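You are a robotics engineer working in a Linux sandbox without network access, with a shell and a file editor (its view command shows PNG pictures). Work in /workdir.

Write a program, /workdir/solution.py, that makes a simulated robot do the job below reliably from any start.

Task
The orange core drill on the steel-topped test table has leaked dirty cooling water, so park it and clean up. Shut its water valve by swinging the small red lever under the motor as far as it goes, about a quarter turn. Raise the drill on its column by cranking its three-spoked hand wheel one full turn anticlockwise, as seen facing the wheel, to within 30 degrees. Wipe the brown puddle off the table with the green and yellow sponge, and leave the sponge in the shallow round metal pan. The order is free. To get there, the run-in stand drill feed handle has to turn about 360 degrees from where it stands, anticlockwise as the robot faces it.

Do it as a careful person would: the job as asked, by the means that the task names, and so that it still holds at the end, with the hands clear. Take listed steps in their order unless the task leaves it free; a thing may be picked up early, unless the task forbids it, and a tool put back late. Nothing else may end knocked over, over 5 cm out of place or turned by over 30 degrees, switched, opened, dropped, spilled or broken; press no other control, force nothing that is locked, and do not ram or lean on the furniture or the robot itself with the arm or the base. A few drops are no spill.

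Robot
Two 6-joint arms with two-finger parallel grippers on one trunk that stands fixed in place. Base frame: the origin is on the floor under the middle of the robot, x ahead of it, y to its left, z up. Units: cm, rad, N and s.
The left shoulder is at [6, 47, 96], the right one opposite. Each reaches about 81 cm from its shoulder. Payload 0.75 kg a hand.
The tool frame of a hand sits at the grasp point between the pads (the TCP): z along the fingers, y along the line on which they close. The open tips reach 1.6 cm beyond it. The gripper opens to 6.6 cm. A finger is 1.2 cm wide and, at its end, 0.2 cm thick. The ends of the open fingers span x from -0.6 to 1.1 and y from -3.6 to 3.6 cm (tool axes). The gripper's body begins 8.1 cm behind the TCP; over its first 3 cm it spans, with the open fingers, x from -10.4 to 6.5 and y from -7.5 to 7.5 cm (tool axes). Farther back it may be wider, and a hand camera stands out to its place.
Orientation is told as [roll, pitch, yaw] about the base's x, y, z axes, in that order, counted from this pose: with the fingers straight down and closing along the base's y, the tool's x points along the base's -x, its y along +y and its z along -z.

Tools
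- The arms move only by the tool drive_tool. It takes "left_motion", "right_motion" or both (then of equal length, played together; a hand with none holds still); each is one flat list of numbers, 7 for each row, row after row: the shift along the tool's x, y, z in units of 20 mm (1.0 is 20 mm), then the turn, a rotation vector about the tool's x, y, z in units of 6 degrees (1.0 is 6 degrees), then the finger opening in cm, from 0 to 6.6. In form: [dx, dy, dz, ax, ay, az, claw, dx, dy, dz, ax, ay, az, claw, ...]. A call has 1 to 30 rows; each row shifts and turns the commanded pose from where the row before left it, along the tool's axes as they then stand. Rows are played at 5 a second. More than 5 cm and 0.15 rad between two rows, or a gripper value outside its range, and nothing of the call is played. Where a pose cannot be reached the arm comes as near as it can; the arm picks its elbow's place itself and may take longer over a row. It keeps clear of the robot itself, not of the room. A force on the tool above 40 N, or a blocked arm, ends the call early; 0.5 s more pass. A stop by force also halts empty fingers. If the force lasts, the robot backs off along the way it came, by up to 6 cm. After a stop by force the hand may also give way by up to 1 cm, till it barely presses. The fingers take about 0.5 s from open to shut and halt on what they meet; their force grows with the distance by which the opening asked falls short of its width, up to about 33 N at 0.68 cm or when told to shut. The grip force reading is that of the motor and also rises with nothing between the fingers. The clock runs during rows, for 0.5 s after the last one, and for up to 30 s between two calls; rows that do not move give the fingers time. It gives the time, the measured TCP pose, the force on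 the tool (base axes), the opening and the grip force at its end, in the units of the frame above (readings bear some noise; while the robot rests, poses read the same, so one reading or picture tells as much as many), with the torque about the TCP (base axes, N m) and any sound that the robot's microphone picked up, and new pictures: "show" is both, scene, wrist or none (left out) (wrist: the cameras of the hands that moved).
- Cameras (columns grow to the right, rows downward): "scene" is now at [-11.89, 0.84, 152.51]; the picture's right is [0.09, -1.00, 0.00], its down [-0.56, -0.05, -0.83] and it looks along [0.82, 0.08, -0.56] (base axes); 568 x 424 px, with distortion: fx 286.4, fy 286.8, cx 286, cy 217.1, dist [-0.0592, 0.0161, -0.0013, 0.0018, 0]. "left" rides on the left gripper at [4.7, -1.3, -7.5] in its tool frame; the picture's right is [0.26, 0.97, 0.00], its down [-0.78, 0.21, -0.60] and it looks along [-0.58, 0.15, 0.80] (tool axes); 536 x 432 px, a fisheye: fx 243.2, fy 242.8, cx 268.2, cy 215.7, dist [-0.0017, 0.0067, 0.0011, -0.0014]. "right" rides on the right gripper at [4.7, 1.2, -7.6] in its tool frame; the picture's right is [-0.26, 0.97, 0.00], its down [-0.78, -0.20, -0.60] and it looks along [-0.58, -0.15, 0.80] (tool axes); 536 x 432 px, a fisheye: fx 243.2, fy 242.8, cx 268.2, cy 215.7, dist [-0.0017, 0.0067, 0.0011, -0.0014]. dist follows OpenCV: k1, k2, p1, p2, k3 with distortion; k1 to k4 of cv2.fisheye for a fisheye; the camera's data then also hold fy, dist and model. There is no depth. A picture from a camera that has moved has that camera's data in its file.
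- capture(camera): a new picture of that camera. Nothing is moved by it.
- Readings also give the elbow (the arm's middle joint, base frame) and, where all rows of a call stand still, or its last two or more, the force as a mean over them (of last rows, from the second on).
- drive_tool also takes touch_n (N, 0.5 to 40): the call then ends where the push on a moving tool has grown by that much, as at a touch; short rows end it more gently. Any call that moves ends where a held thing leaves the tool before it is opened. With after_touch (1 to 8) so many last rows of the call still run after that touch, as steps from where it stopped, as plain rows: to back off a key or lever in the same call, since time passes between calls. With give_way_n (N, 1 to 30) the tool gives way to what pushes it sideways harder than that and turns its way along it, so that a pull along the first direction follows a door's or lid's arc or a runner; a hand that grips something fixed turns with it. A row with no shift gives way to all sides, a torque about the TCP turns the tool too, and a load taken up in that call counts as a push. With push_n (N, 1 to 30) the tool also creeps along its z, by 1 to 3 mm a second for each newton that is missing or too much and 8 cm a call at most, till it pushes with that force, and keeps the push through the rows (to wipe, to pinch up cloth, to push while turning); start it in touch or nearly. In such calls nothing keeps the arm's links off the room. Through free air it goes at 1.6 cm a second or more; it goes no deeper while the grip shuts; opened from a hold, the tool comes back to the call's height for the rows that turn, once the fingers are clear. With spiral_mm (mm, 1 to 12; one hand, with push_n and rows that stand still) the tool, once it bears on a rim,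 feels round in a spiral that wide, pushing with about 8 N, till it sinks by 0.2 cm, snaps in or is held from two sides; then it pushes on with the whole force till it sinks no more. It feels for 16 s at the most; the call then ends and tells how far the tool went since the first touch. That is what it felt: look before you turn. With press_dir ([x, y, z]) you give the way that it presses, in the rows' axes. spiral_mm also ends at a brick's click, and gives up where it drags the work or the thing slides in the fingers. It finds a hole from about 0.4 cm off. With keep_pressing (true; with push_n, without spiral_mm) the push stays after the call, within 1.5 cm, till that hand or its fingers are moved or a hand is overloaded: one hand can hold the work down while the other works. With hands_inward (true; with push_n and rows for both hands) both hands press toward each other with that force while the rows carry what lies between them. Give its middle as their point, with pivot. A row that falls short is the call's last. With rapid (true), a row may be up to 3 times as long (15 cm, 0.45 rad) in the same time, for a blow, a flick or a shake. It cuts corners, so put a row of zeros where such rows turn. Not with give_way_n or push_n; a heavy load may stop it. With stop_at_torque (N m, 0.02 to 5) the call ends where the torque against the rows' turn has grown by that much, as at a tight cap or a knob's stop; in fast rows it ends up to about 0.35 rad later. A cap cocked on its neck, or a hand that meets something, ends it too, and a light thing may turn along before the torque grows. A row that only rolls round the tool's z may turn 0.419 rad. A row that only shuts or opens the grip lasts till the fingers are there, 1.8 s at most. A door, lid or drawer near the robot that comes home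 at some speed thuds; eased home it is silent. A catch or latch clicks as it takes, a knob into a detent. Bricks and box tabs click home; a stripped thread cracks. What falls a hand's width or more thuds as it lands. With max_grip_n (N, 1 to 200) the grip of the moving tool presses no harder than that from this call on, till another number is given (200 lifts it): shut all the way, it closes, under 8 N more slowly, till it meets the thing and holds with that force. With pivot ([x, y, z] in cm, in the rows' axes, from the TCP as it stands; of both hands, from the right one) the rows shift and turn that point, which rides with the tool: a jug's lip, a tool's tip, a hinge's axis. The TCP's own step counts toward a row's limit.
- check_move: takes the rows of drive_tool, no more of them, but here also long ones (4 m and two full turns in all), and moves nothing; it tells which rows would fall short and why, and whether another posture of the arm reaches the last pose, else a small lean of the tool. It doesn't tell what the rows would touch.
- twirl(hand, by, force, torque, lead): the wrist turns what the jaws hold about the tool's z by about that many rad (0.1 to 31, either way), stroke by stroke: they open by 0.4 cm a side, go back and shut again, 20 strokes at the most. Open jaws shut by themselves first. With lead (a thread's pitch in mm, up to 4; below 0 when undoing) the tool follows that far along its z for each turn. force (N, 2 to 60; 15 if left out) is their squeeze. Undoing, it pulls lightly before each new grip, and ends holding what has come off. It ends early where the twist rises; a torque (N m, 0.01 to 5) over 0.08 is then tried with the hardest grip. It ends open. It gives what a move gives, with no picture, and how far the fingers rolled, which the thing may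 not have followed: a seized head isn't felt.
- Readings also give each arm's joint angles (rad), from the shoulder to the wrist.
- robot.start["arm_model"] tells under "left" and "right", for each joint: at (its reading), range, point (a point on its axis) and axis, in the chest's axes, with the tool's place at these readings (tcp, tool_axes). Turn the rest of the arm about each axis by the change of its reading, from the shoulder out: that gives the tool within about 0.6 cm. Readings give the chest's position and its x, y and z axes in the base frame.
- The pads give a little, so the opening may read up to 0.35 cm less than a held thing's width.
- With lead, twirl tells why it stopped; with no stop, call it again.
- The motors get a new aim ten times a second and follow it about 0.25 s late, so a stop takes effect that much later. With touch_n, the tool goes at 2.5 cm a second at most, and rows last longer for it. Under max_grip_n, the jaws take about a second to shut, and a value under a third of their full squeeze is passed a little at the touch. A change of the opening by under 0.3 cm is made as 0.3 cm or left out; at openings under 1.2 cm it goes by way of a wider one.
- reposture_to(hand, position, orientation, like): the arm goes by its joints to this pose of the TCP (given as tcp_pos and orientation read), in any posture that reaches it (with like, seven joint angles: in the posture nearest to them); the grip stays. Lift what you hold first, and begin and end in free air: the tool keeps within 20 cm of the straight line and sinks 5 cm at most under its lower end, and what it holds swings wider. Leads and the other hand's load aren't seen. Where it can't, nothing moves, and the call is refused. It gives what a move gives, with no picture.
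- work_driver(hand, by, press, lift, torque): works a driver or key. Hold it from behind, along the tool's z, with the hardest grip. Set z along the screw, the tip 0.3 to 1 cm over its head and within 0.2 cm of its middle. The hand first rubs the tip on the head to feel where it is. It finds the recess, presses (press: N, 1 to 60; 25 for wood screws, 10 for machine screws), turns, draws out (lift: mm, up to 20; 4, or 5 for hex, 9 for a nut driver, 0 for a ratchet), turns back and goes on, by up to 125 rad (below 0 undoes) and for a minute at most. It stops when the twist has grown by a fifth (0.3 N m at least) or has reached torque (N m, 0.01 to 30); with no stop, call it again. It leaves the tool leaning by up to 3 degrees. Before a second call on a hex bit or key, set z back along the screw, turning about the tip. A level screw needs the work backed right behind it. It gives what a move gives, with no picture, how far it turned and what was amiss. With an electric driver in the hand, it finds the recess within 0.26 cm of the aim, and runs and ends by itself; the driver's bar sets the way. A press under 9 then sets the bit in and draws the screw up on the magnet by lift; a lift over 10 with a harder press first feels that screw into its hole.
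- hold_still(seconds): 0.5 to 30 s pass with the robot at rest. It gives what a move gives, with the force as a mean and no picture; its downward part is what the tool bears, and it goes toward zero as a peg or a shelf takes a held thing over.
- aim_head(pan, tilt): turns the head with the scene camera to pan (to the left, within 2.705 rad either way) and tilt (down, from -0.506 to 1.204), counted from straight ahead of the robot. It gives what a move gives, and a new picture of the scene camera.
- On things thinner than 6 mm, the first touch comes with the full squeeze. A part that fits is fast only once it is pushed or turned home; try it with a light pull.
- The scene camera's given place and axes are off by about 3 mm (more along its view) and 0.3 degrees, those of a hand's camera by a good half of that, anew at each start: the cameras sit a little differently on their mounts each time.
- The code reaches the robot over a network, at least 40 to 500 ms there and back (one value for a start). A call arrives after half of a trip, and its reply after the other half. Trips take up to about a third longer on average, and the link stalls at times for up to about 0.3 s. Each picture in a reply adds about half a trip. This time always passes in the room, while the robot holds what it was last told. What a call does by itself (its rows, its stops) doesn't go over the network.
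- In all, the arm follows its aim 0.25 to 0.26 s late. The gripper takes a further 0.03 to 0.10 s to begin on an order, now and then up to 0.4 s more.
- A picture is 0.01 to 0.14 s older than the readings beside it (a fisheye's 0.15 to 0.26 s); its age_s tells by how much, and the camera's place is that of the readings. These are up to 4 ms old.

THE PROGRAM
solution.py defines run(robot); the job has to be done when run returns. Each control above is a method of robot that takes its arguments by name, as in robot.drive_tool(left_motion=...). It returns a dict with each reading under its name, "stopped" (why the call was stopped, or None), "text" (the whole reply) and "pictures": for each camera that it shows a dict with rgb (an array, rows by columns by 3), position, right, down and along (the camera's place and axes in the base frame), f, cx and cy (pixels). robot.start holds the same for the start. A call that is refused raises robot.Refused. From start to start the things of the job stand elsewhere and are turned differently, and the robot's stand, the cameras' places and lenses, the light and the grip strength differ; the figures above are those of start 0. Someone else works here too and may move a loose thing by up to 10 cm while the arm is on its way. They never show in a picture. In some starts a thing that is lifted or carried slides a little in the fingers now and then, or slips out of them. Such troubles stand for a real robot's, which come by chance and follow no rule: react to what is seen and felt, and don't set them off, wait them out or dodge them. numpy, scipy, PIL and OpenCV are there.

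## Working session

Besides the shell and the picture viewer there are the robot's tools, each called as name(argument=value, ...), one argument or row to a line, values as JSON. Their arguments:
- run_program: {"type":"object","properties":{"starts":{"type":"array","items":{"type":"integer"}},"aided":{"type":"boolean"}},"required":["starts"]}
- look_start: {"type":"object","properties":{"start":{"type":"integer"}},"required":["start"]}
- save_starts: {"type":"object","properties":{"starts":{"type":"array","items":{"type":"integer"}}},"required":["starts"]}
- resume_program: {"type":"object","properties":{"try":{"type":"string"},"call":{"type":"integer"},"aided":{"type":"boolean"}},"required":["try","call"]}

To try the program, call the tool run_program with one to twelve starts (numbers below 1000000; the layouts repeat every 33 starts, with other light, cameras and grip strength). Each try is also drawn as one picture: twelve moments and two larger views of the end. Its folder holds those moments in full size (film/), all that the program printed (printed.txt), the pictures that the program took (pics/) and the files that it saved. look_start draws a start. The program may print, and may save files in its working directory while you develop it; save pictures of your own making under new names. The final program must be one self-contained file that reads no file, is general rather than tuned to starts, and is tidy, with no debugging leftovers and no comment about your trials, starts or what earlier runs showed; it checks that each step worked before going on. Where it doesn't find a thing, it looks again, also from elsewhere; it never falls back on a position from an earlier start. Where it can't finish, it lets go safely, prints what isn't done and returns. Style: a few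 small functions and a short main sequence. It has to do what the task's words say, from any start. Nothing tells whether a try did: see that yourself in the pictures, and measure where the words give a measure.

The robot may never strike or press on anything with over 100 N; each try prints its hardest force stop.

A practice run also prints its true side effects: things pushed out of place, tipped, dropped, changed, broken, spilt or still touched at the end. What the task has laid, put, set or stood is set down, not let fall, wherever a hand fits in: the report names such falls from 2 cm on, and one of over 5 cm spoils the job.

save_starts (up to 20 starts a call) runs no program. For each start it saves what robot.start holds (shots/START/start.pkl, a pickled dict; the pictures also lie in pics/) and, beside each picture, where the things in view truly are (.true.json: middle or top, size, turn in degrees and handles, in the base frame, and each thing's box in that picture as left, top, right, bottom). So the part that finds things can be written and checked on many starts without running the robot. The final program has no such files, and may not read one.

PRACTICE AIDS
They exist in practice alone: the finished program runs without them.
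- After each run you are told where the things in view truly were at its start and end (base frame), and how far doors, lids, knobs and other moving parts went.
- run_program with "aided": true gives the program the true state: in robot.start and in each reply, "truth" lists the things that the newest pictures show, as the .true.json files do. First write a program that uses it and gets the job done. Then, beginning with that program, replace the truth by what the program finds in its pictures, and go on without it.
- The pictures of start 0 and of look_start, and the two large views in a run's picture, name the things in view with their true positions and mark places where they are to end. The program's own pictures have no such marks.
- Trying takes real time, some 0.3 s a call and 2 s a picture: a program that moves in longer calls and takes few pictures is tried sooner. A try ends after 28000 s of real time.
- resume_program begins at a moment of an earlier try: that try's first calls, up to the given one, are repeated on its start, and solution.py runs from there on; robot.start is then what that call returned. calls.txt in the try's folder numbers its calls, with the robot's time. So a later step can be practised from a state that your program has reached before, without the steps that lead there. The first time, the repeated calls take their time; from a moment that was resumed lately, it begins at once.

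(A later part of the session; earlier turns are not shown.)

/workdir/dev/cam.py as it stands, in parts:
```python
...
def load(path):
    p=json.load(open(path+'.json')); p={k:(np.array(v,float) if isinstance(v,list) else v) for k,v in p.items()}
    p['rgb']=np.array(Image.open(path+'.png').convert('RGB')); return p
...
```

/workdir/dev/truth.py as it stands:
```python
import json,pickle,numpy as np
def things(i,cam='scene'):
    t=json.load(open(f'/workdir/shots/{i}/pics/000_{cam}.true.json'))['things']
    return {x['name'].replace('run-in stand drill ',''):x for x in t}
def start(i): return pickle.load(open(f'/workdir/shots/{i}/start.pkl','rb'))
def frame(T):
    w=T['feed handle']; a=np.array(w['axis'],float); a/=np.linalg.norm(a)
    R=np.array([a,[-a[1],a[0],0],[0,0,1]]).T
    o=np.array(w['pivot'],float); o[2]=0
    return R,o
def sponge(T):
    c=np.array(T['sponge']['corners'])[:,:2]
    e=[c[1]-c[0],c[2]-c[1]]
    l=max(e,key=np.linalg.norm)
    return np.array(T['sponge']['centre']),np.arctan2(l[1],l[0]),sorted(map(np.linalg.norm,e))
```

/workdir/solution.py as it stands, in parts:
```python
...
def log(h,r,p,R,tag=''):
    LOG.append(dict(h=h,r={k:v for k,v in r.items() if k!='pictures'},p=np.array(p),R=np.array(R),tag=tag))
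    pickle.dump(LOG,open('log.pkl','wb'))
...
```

View /workdir/pics/m.png

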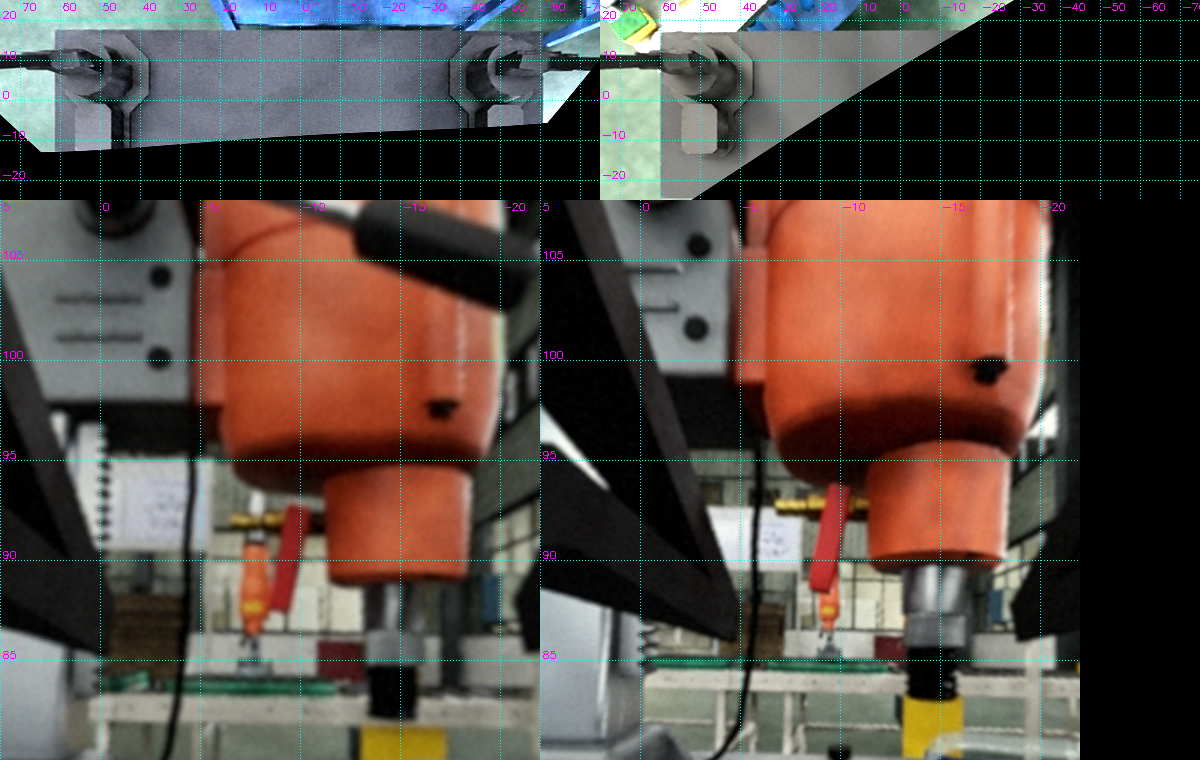

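```bash
cd /workdir; mkdir -p src; cat > src/p1_base.py <<'E'
"""Park the core drill (wheel and valve), wipe up its leak and leave the sponge in the pan.

Units are cm, rad and N. Poses are 4x4 matrices in the bench frame: its origin is on the floor under the
hand wheel's shaft, x runs along that shaft into the bench, y to the left and z up.
"""
import cv2
import numpy as np
from scipy.ndimage import map_coordinates
from scipy.optimize import least_squares
from scipy.spatial.transform import Rotation

X, Y, Z = 0, 1, 2
DEG = np.pi / 180
inv, norm = np.linalg.inv, np.linalg.norm


class Failed(Exception):
    """A step could not be done."""


# ---------------------------------------------------------------- geometry

def turn(axis, angle):
    """Rotations about one axis, one for each angle."""
    T = np.tile(np.eye(4), np.shape(angle) + (1, 1))
    i, j = (axis + 1) % 3, (axis + 2) % 3
    T[..., i, i] = T[..., j, j] = np.cos(angle)
    T[..., j, i], T[..., i, j] = np.sin(angle), -np.sin(angle)
    return T


def xyz(x=0.0, y=0.0, z=0.0):
    return np.stack(np.broadcast_arrays(x, y, z), -1).astype(float)


def shift(by):
    T = np.tile(np.eye(4), np.shape(by)[:-1] + (1, 1))
    T[..., :3, 3] = by
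    return T


def spin(vector):
    T = np.eye(4)
    T[:3, :3] = Rotation.from_rotvec(vector).as_matrix()
    return T


def twist(T):
    """The rotation vector of a pose."""
    return Rotation.from_matrix(T[:3, :3]).as_rotvec()


def place(T):
    return T[..., :3, 3]


def carry(T, points):
    """Points (n, 3) given in the frames T."""
    return points @ T[..., :3, :3].swapaxes(-1, -2) + T[..., None, :3, 3]


def wrap(angle, period):
    return (angle + period / 2) % period - period / 2


def grid(*ranges):
    """All combinations of the values, as one flat array for each range."""
    return [g.ravel() for g in np.meshgrid(*ranges, indexing="ij")]


def between(A, B, step):
    """Poses on the straight way from A to B, about step cm apart."""
    w = twist(inv(A) @ B)
    n = int(max(norm(place(B) - place(A)), 20 * norm(w)) / step) + 1
    return [shift((place(B) - place(A)) * s) @ A @ spin(w * s) for s in np.arange(1, n + 1) / n]


# ---------------------------------------------------------------- the bench and what stands on it

TOP = 72.0
NEAR, FAR, RIGHT, LEFT = -29.7, 32.4, -62.6, 61.4
HUB_Z, RISE = 108.5, 8.8 / (2 * np.pi)
GRIP = shift(xyz(-11.8, 0, 15.0)) @ turn(Y, -12 * DEG)
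PIVOT = xyz(-1.6, -8.8, 94.2)
LEVER_OPEN, LEVER_SHUT = 10 * DEG, 90 * DEG
SPONGE = xyz(9.0, 6.0, 3.2)
PAN_RADIUS, PAN_HEIGHT = 7.0, 3.0

# Solids are boxes (x from, x to, y from, y to, z from, z to) grown by a radius.
FIXTURES = np.array([
    [NEAR, FAR, RIGHT, LEFT, 0, TOP, 0],  # table
    [0, 22, 34, 58.5, TOP, 89.5, 0],  # control box
    [-1.0, 0, 52.1, 52.1, 77.8, 77.8, 1.8],  # power switch
    [-1.0, 0, 40.4, 40.4, 77.8, 77.8, 1.8],  # volts dial
    [3, 16, 24, 32.5, TOP, 93, 0],  # socket and plug
    [24, FAR, 20, 58, TOP, 106, 0],  # back board
    [-2, 25, 10, 31, TOP, 75, 0],  # cord
    [-8, 8, -9.5, 9.5, TOP, 80, 0],  # foot of the stand
    [-3, 3, 1.5, 8.5, TOP, 155, 0],  # column
    [-3, 25, -58, -17, TOP, 82, 0],  # goggles and ear muffs
])
CARRIAGE = np.array([
    [-4.5, 4.5, -6, 13, 99, 119, 0],  # slide and its lock
    [-3, 3, -5, 1, 110, 125, 0],  # switch
    [0, 0, -13.5, -13.5, 103, 126, 7],  # motor
    [0, 0, -13.8, -13.8, 93.3, 97, 3.3],  # neck
    [0, 0, -13.8, -13.8, 86, 91, 1.5],  # spindle
    [-8.5, -4, 0, 0, HUB_Z, HUB_Z, 1.8],  # hub
])
TRUNK = np.array([[-40, 17.5, -60.5, 60.5, 78, 83.3, 0], [-14, 6, 42, 52, 83, 91, 0],
                  [-14, 6, -52, -42, 83, 91, 0], [-30, -8, -12, 12, 83, 160, 0]])


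def balls(centres, radius):
    return np.c_[np.repeat(centres, 2, axis=1), np.broadcast_to(radius, len(centres))]


def gap(points, solids):
    """The distance from each point to the nearest solid."""
    beyond = np.maximum(solids[:, 0:6:2] - points[..., None, :], points[..., None, :] - solids[:, 1:6:2])
    return (norm(np.maximum(beyond, 0), axis=-1) + np.minimum(beyond.max(-1), 0) - solids[:, 6]).min(-1)


class Bench:
    """Where the bench stands, and how far its wheel has been turned."""

    def __init__(self, pose):
        self.pose = pose
        self.phase = self.turned = 0.0
        self.pan = self.sponge = None

    def carriage(self, turned=None):
        return shift(xyz(z=RISE * (self.turned if turned is None else turned)))

    def spoke(self, index, turned):
        """The frame of a spoke's grip: z outward along the spoke, y the way that raises the drill."""
        angle = self.phase + 120 * DEG * index + turned
        return shift(xyz(z=HUB_Z)) @ self.carriage(turned) @ turn(X, -angle) @ GRIP

    def solids(self, turned=None, without=()):
        turned = self.turned if turned is None else turned
        found = [FIXTURES, CARRIAGE + RISE * turned * np.array([0, 0, 0, 0, 1, 1, 0])]
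        along = np.array([-11, -8.5, -6, -4, -2, 0, 2.2])
        found += [balls(carry(self.spoke(i, turned), xyz(z=along)), 1.2) for i in range(3) if i not in without]
        if self.pan is not None and "pan" not in without:
            round_ = np.arange(0, 360, 18) * DEG
            found.append(balls(self.pan + xyz(PAN_RADIUS * np.cos(round_), PAN_RADIUS * np.sin(round_), 2.4), 0.7))
        if self.sponge is not None and "sponge" not in without:
            found.append(balls(carry(self.sponge, xyz(*grid([-3, 0, 3], [-1.5, 1.5]))), 1.7))
        return np.vstack(found)


E
cat > src/p2_arm.py <<'E'
# ---------------------------------------------------------------- arms

ELBOW, FOREARM, HAND = xyz(6, 0, 30), 30.0, 20.0
LOW = np.array([-175, -104, 2, -175, 0, -175]) * DEG
HIGH = np.array([175, 70, 178, 175, 126, 175]) * DEG
WIDE = 6.6
TIP = shift(xyz(0.25, 0, 1.6))


def links(q):
    """The frames of the upper arm, the forearm and the tool, seen from the shoulder."""
    upper = turn(Z, q[..., 0]) @ turn(Y, q[..., 1])
    fore = upper @ shift(ELBOW) @ turn(Y, q[..., 2])
    wrist = fore @ shift(xyz(z=FOREARM)) @ turn(Z, q[..., 3]) @ turn(Y, q[..., 4]) @ turn(Z, q[..., 5])
    return upper, fore, wrist @ shift(xyz(z=HAND))


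def slack(q):
    """How far postures keep from the joints' ends, a stretched elbow and a straight wrist."""
    spare = np.minimum(q - LOW - np.array([0, 0, 30, 0, 8, 0]) * DEG, HIGH - q).min(-1)
    return np.nan_to_num(spare, nan=-1.0)


def hand_balls(opening, side):
    """Balls (x, y, z, radius) that cover a hand, in its tool frame."""
    z = np.array([1.1, 0, -1.3, -2.8, -4.5, -6.5])
    thick = np.minimum(0.2 + 0.5 * (1.6 - z), 4)
    fingers = [np.c_[xyz(0.25, s * (opening + thick) / 2, z), np.maximum(thick / 2, 0.5)] for s in (-1, 1)]
    rail = [[0, y, -9.8, 2.2] for y in (-5.8, -3, 0, 3, 5.8)]
    rest = [[4.7, -1.3 * side, -8.3, 2.1], [-8, 0, -10.7, 3.0], [-4.5, 0, -12.5, 2.2],
            [0, 0, -13, 3.3], [0, 0, -16.5, 3.3], [0, 0, -20, 3.3]]
    return np.vstack(fingers + [rail, rest])


class Arm:
    """One arm: its kinematics, its clearance from the bench, and the pose that it was last told."""

    def __init__(self, robot, bench, name):
        self.robot, self.bench, self.name = robot, bench, name
        self.side = 1 if name == "left" else -1
        shoulder = np.add(robot.start["chest position"], robot.start["arm_model"][name]["point"][1])
        self.shoulder = inv(bench.pose) @ shift(shoulder)
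        self.claw = WIDE
        self.read(robot.start)
        self.aim, self.home = self.pose, self.q

    def read(self, reply):
        tilt = Rotation.from_euler("xyz", reply[self.name + "_orientation"]).as_rotvec()
        self.pose = inv(self.bench.pose) @ shift(reply[self.name + "_tcp_pos"]) @ spin(tilt) @ turn(Y, np.pi)
        self.q = self.joints(self.pose)
        self.opening, self.stopped = reply[self.name + "_opening"], reply["stopped"]
        self.reply = reply

    def tool(self, q):
        return self.shoulder @ links(q)[2]

    def joints(self, poses):
        """Joint angles, elbow up, for tool poses; NaN where these are out of reach."""
        T = inv(self.shoulder) @ poses
        x, y, z = np.moveaxis(place(T) - HAND * T[..., :3, Z], -1, 0)
        upper, offset = norm(ELBOW), np.arctan2(ELBOW[X], ELBOW[Z])
        cosine = (x * x + y * y + z * z - upper ** 2 - FOREARM ** 2) / (2 * upper * FOREARM)
        bend = np.arccos(np.where(np.abs(cosine) <= 1, cosine, np.nan))
        waist = np.arctan2(y, x)
        lean = np.arctan2(np.hypot(x, y), z) - np.arctan2(FOREARM * np.sin(bend), upper + FOREARM * np.cos(bend))
        W = turn(Y, -lean - bend) @ turn(Z, -waist) @ T
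        return np.stack([waist, lean - offset, bend + offset, np.arctan2(W[..., 1, 2], W[..., 0, 2]),
                         np.arccos(np.clip(W[..., 2, 2], -1, 1)), np.arctan2(W[..., 2, 1], -W[..., 2, 0])], -1)

    def clearance(self, q, solids, opening, beyond=2.0):
        """The room round the arm in each posture; what lies beyond that depth in the tool may touch."""
        upper, fore, tool = (self.shoulder @ T for T in links(q))
        hand = hand_balls(opening, self.side)
        hand = hand[hand[:, Z] < beyond]
        points = np.concatenate([carry(upper, xyz([0, 0, 0, 6], 0, [18, 24, 30, 30])),
                                 carry(fore, xyz(z=[5, 10, 15, 20, 25])), carry(tool, hand[:, :3])], -2)
        radii = np.r_[np.full(9, 3.8), hand[:, 3]]
        own = np.minimum(gap(carry(self.bench.pose, points), TRUNK), norm(points - place(self.shoulder), axis=-1) - 6)
        return (np.minimum(gap(points, solids), own) - radii).min(-1)

    def ease(self, paths):
        """The postures along each path of poses, and the least slack on it (below 0: cannot be followed)."""
        q = self.joints(paths)
        smooth = np.abs(np.diff(q, axis=-2)).max((-1, -2), initial=0) < 60 * DEG
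        return q, np.where(smooth, slack(q).min(-1), -1.0)

    def route(self, goal, solids, load=0.0):
        """Postures from here to the goal that keep clear of the solids, found by growing two trees."""
        def room(q):
            held = gap(place(self.tool(q)), solids) - load if load else np.inf
            return np.minimum(self.clearance(q, solids, self.claw), held)

        def line(a, b):
            return np.linspace(a, b, int(np.abs(b - a) @ [60, 60, 45, 15, 20, 10] / 2) + 2)

        def free(a, b):
            q = line(a, b)
            wanted = np.minimum.reduce([np.full(len(q), 4.0)] + [
                r - 0.3 + 0.2 * norm(place(self.tool(q)) - place(self.tool(e)), axis=-1) for e, r in ends])
            return (room(q) >= wanted).all()

        start = np.nan_to_num(self.joints(self.aim), nan=0.3)
        ends = [(q, room(q)) for q in (start, goal)]
        trees, random = ([[start]], [[goal]]), np.random.default_rng(0)
        ways = [[start, goal]] if free(start, goal) else []
        for attempt in range(3000):
            if len(ways) >= 5 or (ways and (attempt > 300 or len(ways[0]) == 2)):
                break
            here, there = trees[attempt % 2], trees[1 - attempt % 2]
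            via = random.uniform() * (goal - start) + start + random.normal(0, random.uniform(0.1, 0.7), 6)
            via = np.clip(via, LOW + np.array([5, 5, 40, 5, 15, 5]) * DEG, HIGH - 8 * DEG)
            branch, other = (min(tree, key=lambda way: norm(way[-1] - via)) for tree in (here, there))
            if free(branch[-1], via):
                here.append(branch + [via])
                if free(via, other[-1]):
                    ways.append((branch + [via] + other[::-1])[::-1 if attempt % 2 else 1])
        if not ways:
            raise Failed(f"no free way for the {self.name} arm")
        way = min(ways, key=lambda way: norm(np.diff(way, axis=0), axis=1).sum())
        return np.vstack([line(a, b)[1:] for a, b in zip(way, way[1:])])

    def play(self, poses, claw=None, **options):
        """Drives the tool through the poses, one row each. Tells whether it ran without a stop."""
        self.claw = self.claw if claw is None else claw
        for first in range(0, len(poses), 30):
            rows = []
            for pose in poses[first:first + 30]:
                step = inv(self.aim) @ pose
                rows += [*place(step) / 2, *twist(step) / (6 * DEG), self.claw]
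                self.aim = pose
            self.read(self.robot.drive_tool(**{self.name + "_motion": [float(v) for v in rows]}, **options))
            if self.stopped:
                self.aim = self.pose
                return False
        return True

    def glide(self, *goals, step=1.5, **options):
        """Straight moves from one pose to the next."""
        legs = zip((self.aim,) + goals, goals)
        return self.play([pose for a, b in legs for pose in between(a, b, step)], **options)

    def grip(self, claw):
        self.play([self.aim] * 3, claw)

    def follow(self, goal, step=1.0, **options):
        """Moves the tool itself, not its aim, to the goal: the present lag is carried along."""
        return self.glide(shift(place(goal) - place(self.pose)) @ self.aim @ spin(twist(inv(self.pose) @ goal)),
                          step=step, **options)

    def settle(self, goal, within=0.25, tries=6):
        """Makes up for the joints' friction till the tool stands at the goal."""
        for _ in range(tries):
            if norm(place(goal) - place(self.pose)) < within and norm(twist(inv(self.pose) @ goal)) < 3 * DEG:
                return True
            if norm(place(self.aim) - place(self.pose)) > 4 or not self.follow(goal):
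                self.glide(self.pose)
                return False
        return norm(place(goal) - place(self.pose)) < 2 * within

    def travel(self, goal, load=0.0, without=()):
        """Goes through free air to a pose."""
        for _ in range(3):
            way = self.route(self.joints(goal), self.bench.solids(without=without), load)
            if self.glide(*self.tool(way), step=2.8) and norm(place(self.pose) - place(goal)) < 3.5:
                return
            self.aim = self.pose
        raise Failed(f"the {self.name} arm did not get where it was sent")


E
cat > dev/offline.py <<'E'
import sys,glob,pickle,time
sys.path.insert(0,'/workdir/dev')
import truth as TR
for f in sorted(glob.glob('/workdir/src/p*.py')): exec(open(f).read())
np.set_printoptions(precision=1,suppress=True,linewidth=200)
class Fake:
    def __init__(s,i): s.start=TR.start(i)
def setup(i,pose=None):
    T=TR.things(i);R,o=TR.frame(T);P=np.eye(4);P[:3,:3]=R;P[:3,3]=o
    b=Bench(P if pose is None else pose);r=Fake(i)
    c,yaw,_=TR.sponge(T);b.sponge=inv(P)@shift(c)@turn(Z,yaw);b.pan=carry(inv(P),np.array([T['drip pan']['centre']]))[0]*[1,1,0]+xyz(z=TOP)
    return b,[Arm(r,b,n) for n in('left','right')]
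E
cd dev; cat > t1.py <<'E'
from offline import *
def strokes(arm,bench,length):
    phi,psi,flip=grid(np.arange(-90,91,15)*DEG,np.arange(-60,61,15)*DEG,[0,np.pi])
    hold=shift(xyz(z=.8))@turn(Z,phi)@turn(Y,np.pi/2+psi)@turn(Z,flip)
    out=[]
    for k in range(3):
        t=bench.turned+np.linspace(0,length,int(length/(10*DEG))+1)
        path=bench.spoke(k,t)[None]@hold[:,None]
        full=np.concatenate([path[:,:1]@shift(xyz(z=-6)),path,path[:,-1:]@shift(xyz(z=-6))],1)
        q,e=arm.ease(full)
        for j in np.where(e>3*DEG)[0]:
            tt=np.r_[t[0],t,t[-1]]
            c=min(arm.clearance(q[j,m],bench.solids(tt[m],without=(k,)),5) for m in range(0,len(tt),2))
            out.append((min(c,3)+min(e[j]/DEG,20)/10,c,e[j]/DEG,k,phi[j]/DEG,psi[j]/DEG,flip[j]/DEG,q[j,1]/DEG,q[j,-2]/DEG))
    return out
for i,a in((0,1),(20,1),(6,1),(28,0)):
    b,arms=setup(i);arm=arms[a];print('start',i,'home clearance',[x.clearance(x.q,b.solids(),6.6) for x in arms])
    for t0 in (0,60,240):
      for length in (120,60):
        b.turned=t0*DEG;o=strokes(arm,b,length*DEG)
        for k in range(3):
            ok=[x for x in o if x[3]==k and x[1]>1.5]
            if ok: x=max(ok,key=lambda x:x[0]);print(' from',(t0+120*k)%360,'t0',t0,'len',length,len(ok),np.array(x[1:7]),x[7].round(),x[8].round())
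        if any(x[1]>1.5 for x in o):break
E
time python3 t1.py
```

```text
start 0 home clearance [np.float64(8.200000000000006), np.float64(8.2)]
 from 0 t0 0 len 120 15 [  5.2  25.7   0.  -15.    0.    0. ] [  36.   23.   69. -106.   53.  104.] [  39.   37.   83. -149.   43.   34.]
 from 120 t0 0 len 120 31 [ 3.6 27.9  1.   0.   0.   0. ] [  41.   38.   79. -120.   36.    9.] [  19.   18.  107. -130.   39. -100.]
 from 240 t0 0 len 120 14 [  3.  25.   2. -15. -15. 180.] [ 20.  19.  97. -81.  33.  33.] [  35.   26.   68. -125.   58.  -63.]
 from 60 t0 60 len 120 16 [ 5.9 25.   0.   0.   0.   0. ] [  41.   30.   67. -111.   33.   51.] [  31.   29.   98. -123.   38.  -43.]
 from 180 t0 60 len 120 27 [  3.5  26.    1.    0.    0.  180. ] [  31.   33.   98. -128.   40.  142.] [  19.    8.   94. -120.   34.    2.]
 from 300 t0 60 len 120 13 [  3.2  21.4   2.  -15.  -15.  180. ] [ 26.  18.  82. -97.  57. -18.] [  38.   33.   69. -152.   43.  -96.]
 from 240 t0 240 len 120 7 [  3.   23.5   0.  -15.  -15.  180. ] [ 20.  15.  91. -67.  36.  16.] [  35.   27.   55. -118.   52.  -75.]
 from 0 t0 240 len 120 3 [ 5.9 22.7  1.   0.   0.   0. ] [  31.   16.   69. -104.   32.   99.] [  41.   31.   72. -101.   31.  -13.]
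 from 120 t0 240 len 120 30 [ 3.6 24.5  2.   0.   0.   0. ] [  41.   33.   75. -108.   32.   -5.] [  19.   12.  102. -119.   34. -114.]
start 20 home clearance [np.float64(8.2), np.float64(8.199999999999989)]
 from 0 t0 0 len 120 3 [ 5.9 17.7  0.   0.   0.   0. ] [  28.   25.   66. -116.   31.  113.] [  38.   43.   63. -107.   29.   -7.]
 from 120 t0 0 len 120 20 [ 3.6 22.   1.   0.   0.   0. ] [  38.   45.   65. -114.   30.    1.] [  17.   25.   94. -128.   35. -104.]
 from 240 t0 0 len 120 9 [  3.6  31.2   2.    0.  -15.  180. ] [ 21.  31.  86. -99.  44.  52.] [  27.   29.   63. -140.   39.  -46.]
 from 60 t0 60 len 120 5 [ 5.9 17.7  0.   0.   0.   0. ] [  38.   39.   50. -101.   28.   39.] [  28.   36.   85. -120.   32.  -49.]
 from 180 t0 60 len 120 17 [  3.5  22.4   1.    0.    0.  180. ] [  28.   39.   86. -125.   34.  137.] [  17.   17.   81. -116.   30.   -2.]
 from 300 t0 60 len 120 4 [  3.   14.9   2.  -15.  -15.    0. ] [ 23.  27.  67. -94.  54. 155.] [  35.   43.   51. -151.   35.   83.]
 from 240 t0 240 len 120 4 [  3.6  18.6   0.    0.  -15.  180. ] [ 21.  27.  81. -90.  43.  39.] [  27.   30.   51. -128.   31.  -61.]
 from 120 t0 240 len 120 17 [ 3.6 19.6  2.   0.   0.   0. ] [ 38.  41.  60. -99.  28. -16.] [  17.   21.   90. -115.   30. -119.]
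start 6 home clearance [np.float64(8.199999999999992), np.float64(4.7753309536270585)]
 from 0 t0 0 len 120 18 [  4.   13.1   0.   30.  -30.    0. ] [ -71.  -53.  157.  137.   78. -129.] [ 11. -42. 141. -29.  42. -61.]
 from 120 t0 0 len 120 7 [  3.3  10.2   1.   60.  -30.    0. ] [  3. -26. 128. -10.  60. -63.] [-13.   5. 159. -85. 113. -50.]
 from 240 t0 0 len 120 10 [  3.2   7.9   2.  -15.   60.    0. ] [-117.   15.  144.   67.  114.  -37.] [ -0. -37.  89. -34. 100.  46.]
 from 60 t0 60 len 120 30 [  3.1  29.4   0.   45.  -45.    0. ] [ -46.  -43.  140.   90.   71. -140.] [  2. -24. 140. -37.  77. -79.]
 from 180 t0 60 len 120 10 [  1.8  18.3   1.  -60.    0.  180. ] [ -94.    6.  160.   69.   89. -156.] [-36. -43. 108. -36.  86. -85.]
 from 300 t0 60 len 120 6 [ 3.7  4.9  2.   0.  45.   0. ] [-123.  -33.  125.   73.  106.  -33.] [ 37. -15. 105. -73. 111.  33.]
 from 240 t0 240 len 120 9 [  1.8  25.5   0.  -15.  -30.  180. ] [-41. -62. 149. -42.  49. -20.] [  11.  -49.  140. -133.   78.  -74.]
 from 0 t0 240 len 120 19 [  5.   22.3   1.   30.  -30.    0. ] [ -71.  -55.  147.  135.   69. -119.] [ 11. -43. 130. -24.  52. -68.]
 from 120 t0 240 len 120 11 [  3.6  13.5   2.   15.  -45.    0. ] [ -15.  -48.  143.   29.   35. -135.] [  -9.  -44.  148.  -75.   90. -139.]
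start 28 home clearance [np.float64(8.199999999999996), np.float64(8.199999999999992)]
 from 0 t0 0 len 120 16 [  5.4  23.9   0.  -15.    0.  180. ] [-30.  17.  78. 106.  62.  81.] [-29.  27. 102.  94.  96. -68.]
 from 120 t0 0 len 120 17 [  3.7  20.4   1.    0.  -15.    0. ] [-28.  26.  95.  75.  89. 121.] [-32.  46.  52.  80.  52.  27.]
 from 240 t0 0 len 120 6 [  3.5  23.4   2.    0.  -30.    0. ] [-28.  39.  66.  78.  33.  25.] [ -27.   32.   67.  135.   83. -108.]
 from 60 t0 60 len 120 21 [  5.5  21.1   0.  -15.    0.  180. ] [-27.   9. 108. 114.  85.   1.] [ -33.   48.   62.   78.   89. -107.]
 from 180 t0 60 len 120 5 [  3.5  23.    1.    0.  -30.    0. ] [-27.  35.  73.  52.  65.  88.] [-28.  37.  58. 126.  42. -55.]
 from 300 t0 60 len 120 9 [  3.2  15.9   2.  -15.  -15.  180. ] [-31.  38.  48.  87.  45. 155.] [-26.  16.  96. 115.  98.   5.]
 from 240 t0 240 len 120 3 [  3.5  20.7   0.    0.  -30.    0. ] [-28.  37.  59.  65.  36.  40.] [ -27.   31.   57.  133.   75. -101.]
 from 0 t0 240 len 120 13 [  5.4  24.    1.  -15.    0.  180. ] [-30.  17.  66. 100.  59.  94.] [-29.  21.  99.  95.  95. -59.]
 from 120 t0 240 len 120 18 [  4.4  29.    2.   15.  -15.    0. ] [-26.  14.  92.  65.  82. 140.] [-31.  40.  61. 100.  46.  15.]
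real	0m4.506s
user	0m3.975s
sys	0m0.235s
```

```bash
cd /workdir; python3 - <<'E'
import re
s=open('src/p1_base.py').read()
s=s.replace('''    def __init__(self, pose):
        self.pose = pose
        self.phase = self.turned = 0.0
''','''    def __init__(self, pose, mount=np.eye(4)):
        self.pose, self.mount = pose, mount
        self.turned = 0.0
''').replace("angle = self.phase + 120 * DEG * index + turned","angle = 120 * DEG * index + turned")
open('src/p1_base.py','w').write(s)
E
cat > src/p3_see.py <<'E'
# ---------------------------------------------------------------- seeing

class View:
    """A picture with the pose of its camera, in the given frame."""

    def __init__(self, picture, frame=np.eye(4), mount=np.eye(4)):
        self.picture, self.rgb = picture, picture["rgb"].astype(np.float32)
        given = np.eye(4)
        given[:3] = np.transpose([picture[key] for key in ("right", "down", "along", "position")])
        self.pose = inv(frame) @ given @ mount

    def colours(self, points):
        """The colour seen toward each point; NaN where that is outside the picture."""
        p, k = self.picture, self.picture["dist"]
        x, y, z = np.moveaxis((points - place(self.pose)) @ self.pose[:3, :3], -1, 0)
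        off = np.arctan2(np.hypot(x, y), z)
        if p["model"] == "fisheye":
            scale = np.polyval([k[3], k[2], k[1], k[0], 1], off ** 2) * off / (np.hypot(x, y) + 1e-9)
            u, v = x * scale, y * scale
        else:
            x, y = x / np.maximum(z, 1e-3), y / np.maximum(z, 1e-3)
            r2 = x * x + y * y
            scale = np.polyval([k[4], k[1], k[0], 1], r2)
            u = x * scale + 2 * k[2] * x * y + k[3] * (r2 + 2 * x * x)
            v = y * scale + 2 * k[3] * x * y + k[2] * (r2 + 2 * y * y)
        at = np.where(off < 62 * DEG, [p["fy"] * v + p["cy"], p["f"] * u + p["cx"]], -9)
        return np.stack([map_coordinates(self.rgb[..., c], at, order=1, cval=np.nan) for c in range(3)], -1)


def scene_view(robot, bench):
    return View(robot.capture(camera="scene")["pictures"]["scene"], bench.pose, bench.mount)


def hand_view(arm):
    return View(arm.robot.capture(camera=arm.name)["pictures"][arm.name], arm.bench.pose)


def table_edges():
    """Points along the free edges of the table top, and the way inward from each."""
    sides = [((NEAR, RIGHT), (NEAR, LEFT), (1, 0)), ((FAR, RIGHT), (FAR, 15), (-1, 0)),
             ((NEAR, RIGHT), (FAR, RIGHT), (0, 1)), ((NEAR, LEFT), (0, LEFT), (0, -1))]
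    rows = np.array([[*p, TOP, *inward, 0] for a, b, inward in sides
                     for p in np.linspace(a, b, int(norm(np.subtract(a, b))))[2:-2]])
    return rows[:, :3], rows[:, 3:]


def rough_bench(view):
    """x, y and yaw of the bench, from the outline of its bright top seen from above."""
    edge, inward = table_edges()
    floor = xyz(*np.meshgrid(np.arange(-100, 200), np.arange(-150, 150), indexing="ij"), TOP)
    above = np.nan_to_num(np.clip(view.colours(floor).min(-1), 60, 160), nan=110)
    matches = []
    for yaw in np.arange(-80, 81, 2) * DEG:
        outline = np.zeros((151, 151), np.float32)
        for depth in (-3, -1.5, 1.5, 3):
            cells = np.round(carry(turn(Z, yaw), edge + depth * inward)).astype(int) + 75
            np.add.at(outline, (cells[:, X], cells[:, Y]), np.sign(depth))
        match = cv2.filter2D(above, -1, outline)
        matches.append((match.max(), *floor.reshape(-1, 3)[match.argmax(), :2], yaw))
    return max(matches)[1:]


def fit_bench(picture):
    """The bench, with the error of the scene camera's mount fitted to the table's edges; None if not seen."""
    edge, inward = table_edges()
    given = View(picture).pose

    def guess(x):
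        tilt = spin(x[3] * given[:3, X] + x[4] * np.cross(given[:3, X], [0, 0, 1]))
        true = shift(place(given) + xyz(z=x[5])) @ tilt @ shift(-place(given)) @ given
        return Bench(shift(xyz(*x[:2])) @ turn(Z, x[2]), inv(given) @ true)

    def misfit(x):
        bench = guess(x)
        camera = inv(bench.pose) @ given @ bench.mount
        normal = np.cross(edge - place(camera), np.cross(inward, [0, 0, 1]))
        off = (normal * (rays @ camera[:3, :3].T)).sum(1) / norm(normal, axis=1) / norm(rays, axis=1)
        return np.r_[off[sharp] * picture["f"] / 0.5, x[3:] / [0.008, 0.008, 0.6]]

    x = np.r_[rough_bench(View(picture)), 0, 0, 0]
    for reach in (3, 1.5, 1.5):
        view = View(picture, guess(x).pose, guess(x).mount)
        across = edge[:, None] + np.arange(-reach - 0.3, reach + 0.3, 0.05)[:, None] * inward[:, None]
        light = view.colours(across).min(-1)
        rise = np.nan_to_num(light[:, 12:] - light[:, :-12])
        sharp = rise.max(1) > 35
        rays = carry(inv(view.pose), across[np.arange(len(edge)), rise.argmax(1) + 6])
        fit = least_squares(misfit, x, loss="cauchy")
        x = fit.x
    return guess(x) if (np.abs(fit.fun[:-3]) < 2).sum() > 0.4 * len(edge) else None


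E
cat > dev/devlog.py <<'E'
import pickle, time as _time
np.set_printoptions(precision=1, suppress=True, linewidth=220)
LOG = []
_T0 = _time.time()
def TRUTH(r):
    t = r.get('truth') or []
    return {x['name'].replace('run-in stand drill ', ''): x for x in (t['things'] if isinstance(t, dict) else t)}
_play = Arm.play
def play(s, poses, claw=None, **kw):
    import sys
    ok = _play(s, poses, claw, **kw)
    r = s.reply; T = TRUTH(r)
    f = sys._getframe(1); names = []
    while f and len(names) < 4 and f.f_code.co_name != 'run':
        names.append(f.f_code.co_name); f = f.f_back
    who = '<'.join(n for n in names if n not in ('glide', 'follow'))
    F = inv(s.bench.pose)[:3, :3] @ r[s.name + '_force']
    LOG.append(dict(h=s.name, who=who, r={k: v for k, v in r.items() if k != 'pictures'}, aim=poses[-1], pose=s.pose, q=s.q, qaim=s.joints(poses[-1]), bench=s.bench.pose, mount=s.bench.mount, turned=s.bench.turned))
    pickle.dump(LOG, open('log.pkl', 'wb'))
    extra = [l for l in r['text'].split('\n') if ':' not in l or l.split(':')[0] not in r]
    tr = ''
    if 'crank' in who and 'feed handle' in T: tr = 'wheel %.0f' % T['feed handle']['now']
    if 'valve' in who or 'lever' in who: tr = 'valve %s' % T.get('water valve', {}).get('now')
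    if s.name and 'sponge' in T and not tr and ('sponge' in who or 'wipe' in who):
        c = np.array(T['sponge']['corners']); e = max([c[1] - c[0], c[2] - c[1]], key=lambda v: norm(v[:2]))
        e = inv(s.bench.pose)[:3, :3] @ e
        tr = 'sp %s %.0f' % (carry(inv(s.bench.pose), np.array([T['sponge']['centre']]))[0], wrap(np.arctan2(e[1], e[0]), np.pi) / DEG)
    print('%5.1f %s %-22s n%d at' % (r['clock'], s.name[0], who[:22], len(poses)), place(s.pose), 'lag', place(poses[-1]) - place(s.pose), 'F', F.round().astype(int), 'op %.1f' % s.opening, 'q', (np.nan_to_num(s.q) / DEG).round().astype(int), tr, (s.stopped or '')[:90], ' '.join(extra)[:150])
    return ok
Arm.play = play
E
cat > src/p4_drill.py <<'E'
# ---------------------------------------------------------------- the hand wheel

def crank(arm, index, until):
    """Turns the wheel by the gripped spoke. The aim runs ahead along the rim till the soft arm pulls enough."""
    bench, lead = arm.bench, 0.0
    hold = inv(bench.spoke(index, bench.turned)) @ arm.pose
    while bench.turned < until - 3 * DEG and lead < 14:
        angles = np.linspace(bench.turned, min(bench.turned + 12 * DEG, until + 3 * DEG), 3)
        ran = arm.glide(*bench.spoke(index, angles[1:]) @ shift(xyz(y=lead)) @ hold, step=0.6)
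        near = bench.turned + np.arange(-30, 60, 0.5) * DEG
        bench.turned = near[norm(place(bench.spoke(index, near) @ hold) - place(arm.pose), axis=1).argmin()]
        lead += (angles[-1] - bench.turned) * GRIP[Z, 3]
        if not ran or arm.opening < 1:
            break
    arm.glide(arm.pose)


E
cat > dev/e5.py <<'E'
def run(robot):
    t=_time.time()
    bench=fit_bench(robot.start['pictures']['scene']);print(bench.pose[:2,3],_time.time()-t)
    arm=Arm(robot,bench,'right')
    for k,flip in ((0,0),(0,0),(0,np.pi)):
        hold=shift(xyz(z=.8))@turn(Y,np.pi/2-(15*DEG if flip else 0))@turn(Z,flip)
        g=bench.spoke(k,bench.turned)@hold
        arm.travel(g@shift(xyz(z=-6)));arm.settle(g@shift(xyz(z=-6)));hand_view(arm)
        arm.follow(g@shift(xyz(z=.5)));arm.settle(g@shift(xyz(z=.5)));hand_view(arm)
        arm.grip(0)
        crank(arm,k,bench.turned+120*DEG);print('turned',bench.turned/DEG,'wall',_time.time()-t)
        hand_view(arm)
        arm.grip(WIDE);arm.follow(arm.pose@shift(xyz(z=-7)));scene_view(robot,bench)
    print('wall',_time.time()-t)
E
cat src/p*.py dev/devlog.py dev/e5.py > solution.py
```

```text
(no output)
```

run_program(
  starts=[0],
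  aided=true,
)

```text
start 0: the program ran to its end; ended at 82 s after 45 calls; force stops 3, the hardest at 40 N; side effects: sponge was laid on the spill, not wiped over it; picture: runs/008_start0/film.png
truly, at the start (base frame, cm): run-in stand drill water valve middle [73.3, -32.5, 92.1], turned to 80.0 degrees (shut 0.0, open 80.0); run-in stand drill feed handle middle [66.2, -24.2, 108.5], turned to 0.1 degrees (shut 0.0, open 360.0); sponge middle [65.9, 25.9, 73.6]; drip pan middle [51.5, 28.0, 73.5], turned -90.0 degrees
truly, at the end (base frame, cm): run-in stand drill water valve middle [73.3, -32.5, 92.2], turned to 80.0 degrees (shut 0.0, open 80.0); run-in stand drill feed handle middle [66.2, -24.2, 108.6], turned to -3.5 degrees (shut 0.0, open 360.0); sponge middle [65.9, 25.9, 73.6]; drip pan middle [51.5, 28.0, 73.5], turned -90.0 degrees; run-in stand drill switch middle [75.3, -26.2, 123.4], turned to -25.0 degrees (shut -25.0, open 25.0); run-in stand drill carriage middle [75.0, -31.3, 110.6], slid to 0.09 (shut 0.0, open 26.0); run-in stand drill carriage lock middle [75.0, -13.4, 109.1], turned to -0.0 degrees (shut 0.0, open 180.0); run-in stand drill spindle middle [75.0, -38.0, 88.1], turned to 0.0 degrees (shut 0.0, open 360.0)
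truly, parts that move: run-in stand drill water valve turns from 0 (shut) to 80 (open) degrees: 80 at the start, 80 to 80 on the way, 80 at the end; run-in stand drill feed handle turns from 0 (shut) to 360 (open) degrees: 0.1 at the start, -3.7 to 0.1 on the way, -3.5 at the end; run-in stand drill carriage slides from 0 (shut) to 260 (open) mm: -0 at the start, -0 to 0.9 on the way, 0.9 at the end; run-in stand drill switch turns from -25 (shut) to 25 (open) degrees: -25 at the start, -25 to -25 on the way, -25 at the end; run-in stand drill carriage lock turns from 0 (shut) to 180 (open) degrees: 0 at the start, 0 to 0 on the way, -0 at the end; run-in stand drill spindle turns from 0 (shut) to 360 (open) degrees: 0 at the start, 0 to 0 on the way, 0 at the end
 6.6 q [  37    8   94 -121   43  120]   
 47.8 r                        n7 at [-12.5   0.  126.5] lag [ 0.5  0.1 -0.5] F [-17  -8  -7] op 6.6 q [  32   15   78 -118   36  116]   
 49.0 r settle                 n3 at [-11.4   0.3 124.6] lag [ 0.5  0.1 -0.6] F [-10  -5  -1] op 6.6 q [  32   17   77 -119   36  116]   
 50.9 r grip                   n3 at [-11.1  -0.6 124.4] lag [ 0.1  1.  -0.5] F [-15  -9   0] op 1.7 q [  31   18   77 -118   36  116]   
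 52.5 r crank                  n8 at [-11.   -0.4 124.5] lag [-0.1  3.1  0. ] F [9 8 6] op 1.7 q [  31   18   76 -116   36  113] wheel -2 stopped in row 6 (right hand): the force on the tool passed its limit at 40 N (the reading 
 53.4 r crank                  n1 at [-11.   -0.4 124.5] lag [0. 0. 0.] F [10  7  6] op 1.7 q [  31   18   76 -116   36  113] wheel -2  
turned 2.0 wall 135.84090065956116
 55.9 r grip                   n3 at [-11.   -0.4 124.5] lag [ 0.  0. -0.] F [1 2 1] op 6.6 q [  31   18   76 -117   36  114]   
 58.1 r                        n8 at [-17.2  -0.1 122.2] lag [-0.6 -0.2  0.9] F [17 11  3] op 6.6 q [  36    9   93 -120   43  118]   
 68.8 r travel                 n45 at [-17.7   0.2 122.7] lag [ 0.4  0.2 -1.1] F [0 2 5] op 6.6 q [  35   13   97 -144   59  -40]   
 69.8 r settle                 n2 at [-17.4   0.3 121.7] lag [ 0.5  0.3 -1.3] F [0 0 3] op 6.6 q [  35   14   97 -144   59  -40]   
 72.1 r                        n7 at [-11.6   0.7 123.7] lag [ 0.5  0.2 -0.4] F [-17  -9  -4] op 6.6 q [  31   22   81 -144   49  -43]   
 72.9 r settle                 n1 at [-11.4   0.6 124.5] lag [ 0.4  0.1 -0.3] F [-17 -10  -3] op 6.6 q [  31   22   80 -143   48  -43]   
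 74.8 r grip                   n3 at [-11.   -0.4 124.5] lag [-0.   1.2 -0.4] F [-17 -14  -2] op 1.8 q [  30   22   80 -142   48  -43]   
 76.5 r crank                  n8 at [-10.9  -0.3 124.5] lag [-0.1  3.2  0. ] F [-2  0  1] op 1.7 q [  30   22   79 -142   48  -46] wheel -4 stopped in row 6 (right hand): the force on the tool passed its limit at 40 N (the reading 
 77.5 r crank                  n1 at [-10.9  -0.3 124.5] lag [ 0.  0. -0.] F [-4 -2  0] op 1.7 q [  30   22   79 -142   48  -46] wheel -4  
turned 2.5 wall 194.32670760154724
 80.2 r grip                   n3 at [-10.9  -0.4 124.5] lag [ 0.  0. -0.] F [-1 -1  0] op 6.6 q [  30   22   79 -142   48  -46]   
 82.2 r                        n7 at [-16.5  -0.1 120.3] lag [-0.7 -0.2  1.1] F [17 10  0] op 6.6 q [  34   15   97 -143   58  -43]   
wall 206.16891241073608
```

```bash
cd /workdir; cat $(ls -d runs/* | tail -1)/printed.txt | cut -c1-200
```

```text
[ 74.9 -23.6] 0.4698803424835205
 29.6 r travel                 n128 at [-18.1   0.1 122.7] lag [ 0.2 -0.1  0.4] F [-13  -9  -5] op 6.6 q [  37    7   95 -121   44  121]   
 30.5 r settle                 n1 at [-17.8   0.1 122.9] lag [ 0.2 -0.2  0.5] F [-13  -8  -2] op 6.6 q [  37    8   94 -123   44  122]   
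 32.8 r                        n7 at [-11.5  -0.1 124.4] lag [ 0.2 -0.1  0.5] F [-16  -9  -5] op 6.6 q [  32   17   78 -119   36  117]   
 34.7 r grip                   n3 at [-11.1  -1.  124.5] lag [-0.2  0.8  0.4] F [-23 -14  -2] op 1.7 q [  31   17   78 -119   36  117]   
 36.2 r crank                  n8 at [-11.1  -0.7 124.5] lag [-0.   3.1  0.1] F [0 5 3] op 1.7 q [  31   18   77 -116   36  115] wheel -1 stopped in row 5 (right hand): the force on the tool passed it
 37.1 r crank                  n1 at [-11.1  -0.7 124.5] lag [ 0.  0. -0.] F [2 3 3] op 1.7 q [  31   18   77 -117   36  115] wheel -1  
turned 1.0 wall 90.21658110618591
 39.7 r grip                   n3 at [-11.1  -0.8 124.5] lag [ 0.  0. -0.] F [1 2 1] op 6.6 q [  31   17   77 -117   36  115]   
 41.8 r                        n7 at [-17.3  -0.4 122.1] lag [-0.6 -0.2  1. ] F [16  9  2] op 6.6 q [  36    8   94 -120   44  120]   
 42.8 r travel                 n1 at [-17.5   0.  122.3] lag [-0.3  0.2  0.8] F [-4 -2 -5] op 6.6 q [  37    8   94 -122   44  120]   
 43.9 r settle                 n1 at [-17.7   0.5 122.5] lag [-0.5  0.   1.4] F [ 1  2 -5] op 6.6 q [  37    8   94 -122   43  121]   
 44.7 r settle                 n1 at [-17.7   0.4 122.6] lag [-0.6 -0.1  1.8] F [ 3 -1 -8] op 6.6 q [  37    8   94 -122   43  121]   
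 45.6 r settle                 n1 at [-17.9   0.2 123.2] lag [-0.6 -0.1  1.6] F [ 2  1 -8] op 6.6 q [  37    8   94 -121   43  120]   
 47.8 r                        n7 at [-12.5   0.  126.5] lag [ 0.5  0.1 -0.5] F [-17  -8  -7] op 6.6 q [  32   15   78 -118   36  116]   
 49.0 r settle                 n3 at [-11.4   0.3 124.6] lag [ 0.5  0.1 -0.6] F [-10  -5  -1] op 6.6 q [  32   17   77 -119   36  116]   
 50.9 r grip                   n3 at [-11.1  -0.6 124.4] lag [ 0.1  1.  -0.5] F [-15  -9   0] op 1.7 q [  31   18   77 -118   36  116]   
 52.5 r crank                  n8 at [-11.   -0.4 124.5] lag [-0.1  3.1  0. ] F [9 8 6] op 1.7 q [  31   18   76 -116   36  113] wheel -2 stopped in row 6 (right hand): the force on the tool passed it
 53.4 r crank                  n1 at [-11.   -0.4 124.5] lag [0. 0. 0.] F [10  7  6] op 1.7 q [  31   18   76 -116   36  113] wheel -2  
turned 2.0 wall 135.84090065956116
 55.9 r grip                   n3 at [-11.   -0.4 124.5] lag [ 0.  0. -0.] F [1 2 1] op 6.6 q [  31   18   76 -117   36  114]   
 58.1 r                        n8 at [-17.2  -0.1 122.2] lag [-0.6 -0.2  0.9] F [17 11  3] op 6.6 q [  36    9   93 -120   43  118]   
 68.8 r travel                 n45 at [-17.7   0.2 122.7] lag [ 0.4  0.2 -1.1] F [0 2 5] op 6.6 q [  35   13   97 -144   59  -40]   
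 69.8 r settle                 n2 at [-17.4   0.3 121.7] lag [ 0.5  0.3 -1.3] F [0 0 3] op 6.6 q [  35   14   97 -144   59  -40]   
 72.1 r                        n7 at [-11.6   0.7 123.7] lag [ 0.5  0.2 -0.4] F [-17  -9  -4] op 6.6 q [  31   22   81 -144   49  -43]   
 72.9 r settle                 n1 at [-11.4   0.6 124.5] lag [ 0.4  0.1 -0.3] F [-17 -10  -3] op 6.6 q [  31   22   80 -143   48  -43]   
 74.8 r grip                   n3 at [-11.   -0.4 124.5] lag [-0.   1.2 -0.4] F [-17 -14  -2] op 1.8 q [  30   22   80 -142   48  -43]   
 76.5 r crank                  n8 at [-10.9  -0.3 124.5] lag [-0.1  3.2  0. ] F [-2  0  1] op 1.7 q [  30   22   79 -142   48  -46] wheel -4 stopped in row 6 (right hand): the force on the tool passed
 77.5 r crank                  n1 at [-10.9  -0.3 124.5] lag [ 0.  0. -0.] F [-4 -2  0] op 1.7 q [  30   22   79 -142   48  -46] wheel -4  
turned 2.5 wall 194.32670760154724
 80.2 r grip                   n3 at [-10.9  -0.4 124.5] lag [ 0.  0. -0.] F [-1 -1  0] op 6.6 q [  30   22   79 -142   48  -46]   
 82.2 r                        n7 at [-16.5  -0.1 120.3] lag [-0.7 -0.2  1.1] F [17 10  0] op 6.6 q [  34   15   97 -143   58  -43]   
wall 206.16891241073608
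```

```bash
cd /workdir; head -12 runs/008_start0/calls.txt; cat > dev/mk.py <<'E'
"""mk.py main.py [run call]: builds solution.py from the parts, the dev log and a main; with run and call, embeds that moment's state."""
import sys,glob,pickle,numpy as np
src=''.join(open(f).read() for f in sorted(glob.glob('/workdir/src/p*.py')))
if sys.argv[1]=='final':
    open('/workdir/solution.py','w').write(src.rstrip()+'\n'); sys.exit()
src+='\n'+open('/workdir/dev/devlog.py').read()
if len(sys.argv)>2:
    d=glob.glob(f'/workdir/runs/{sys.argv[2]}*')[0]
    t=float([l for l in open(d+'/calls.txt') if l.split()[0]==sys.argv[3]][0].split()[1])
    L=[e for e in pickle.load(open(d+'/log.pkl','rb')) if e['r']['clock']<=t+.051];e=L[-1]
    aims={x['h']:(x['pose'] if x['r']['stopped'] else x['aim']).tolist() for x in L}
    claws={x['h']:x.get('claw',0) for x in L}
    src+=f'''
def resumed(robot):
    import pickle
    robot.start.setdefault('arm_model',{{'left':{{'point':[0,[6,47,0]]}},'right':{{'point':[0,[6,-47,0]]}}}})
    bench=Bench(np.array({e['bench'].tolist()}),np.array({e['mount'].tolist()}));bench.turned={float(e['turned'])}
    arms=[Arm(robot,bench,n) for n in('left','right')]
    for a in arms:
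        a.home=np.array([0,-.336,1.585,0,1.9,0]);a.aim=np.array({aims}.get(a.name,a.aim));a.claw={claws}.get(a.name,WIDE)
    return bench,arms
'''
if sys.argv[1]!='-': src+=open('/workdir/dev/'+sys.argv[1]).read()
open('/workdir/solution.py','w').write(src)
E
sed -i 's/turned=s.bench.turned))/turned=s.bench.turned, claw=float(s.claw)))/' dev/devlog.py
cat > dev/e6.py <<'E'
def run(robot):
    bench,(L,R)=resumed(robot)
    R.glide(R.pose)
    q0=R.joints(R.aim)
    for i,d in enumerate([1.5,.6,.6,2,2,3]):
        for m in (1,2,0,-1,-2,0):
            q=q0.copy();q[i]+=m*d*DEG
            R.glide(R.tool(q),step=.7)
    R.grip(WIDE)
    for i,d in enumerate([1,1,1]):
        for m in (1,2,3,2,1,0):
            q=q0.copy();q[i]+=m*d*DEG*(-1 if i<2 else 1)*.8
            R.glide(R.tool(q),step=.7)
E
python3 dev/mk.py e6.py 008 4
```

```text
1 7.3 s drive_tool
2 14.1 s drive_tool
3 20.7 s drive_tool
4 27.4 s drive_tool
5 29.6 s drive_tool
6 30.5 s drive_tool
7 30.7 s capture
8 32.8 s drive_tool
9 33.0 s capture
10 34.7 s drive_tool
11 36.2 s drive_tool
12 37.1 s drive_toolTraceback (most recent call last):
  File "/workdir/dev/mk.py", line 10, in <module>
    L=[e for e in pickle.load(open(d+'/log.pkl','rb')) if e['r']['clock']<=t+.051];e=L[-1]
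                                                                                     ~^^^^
IndexError: list index out of range
```

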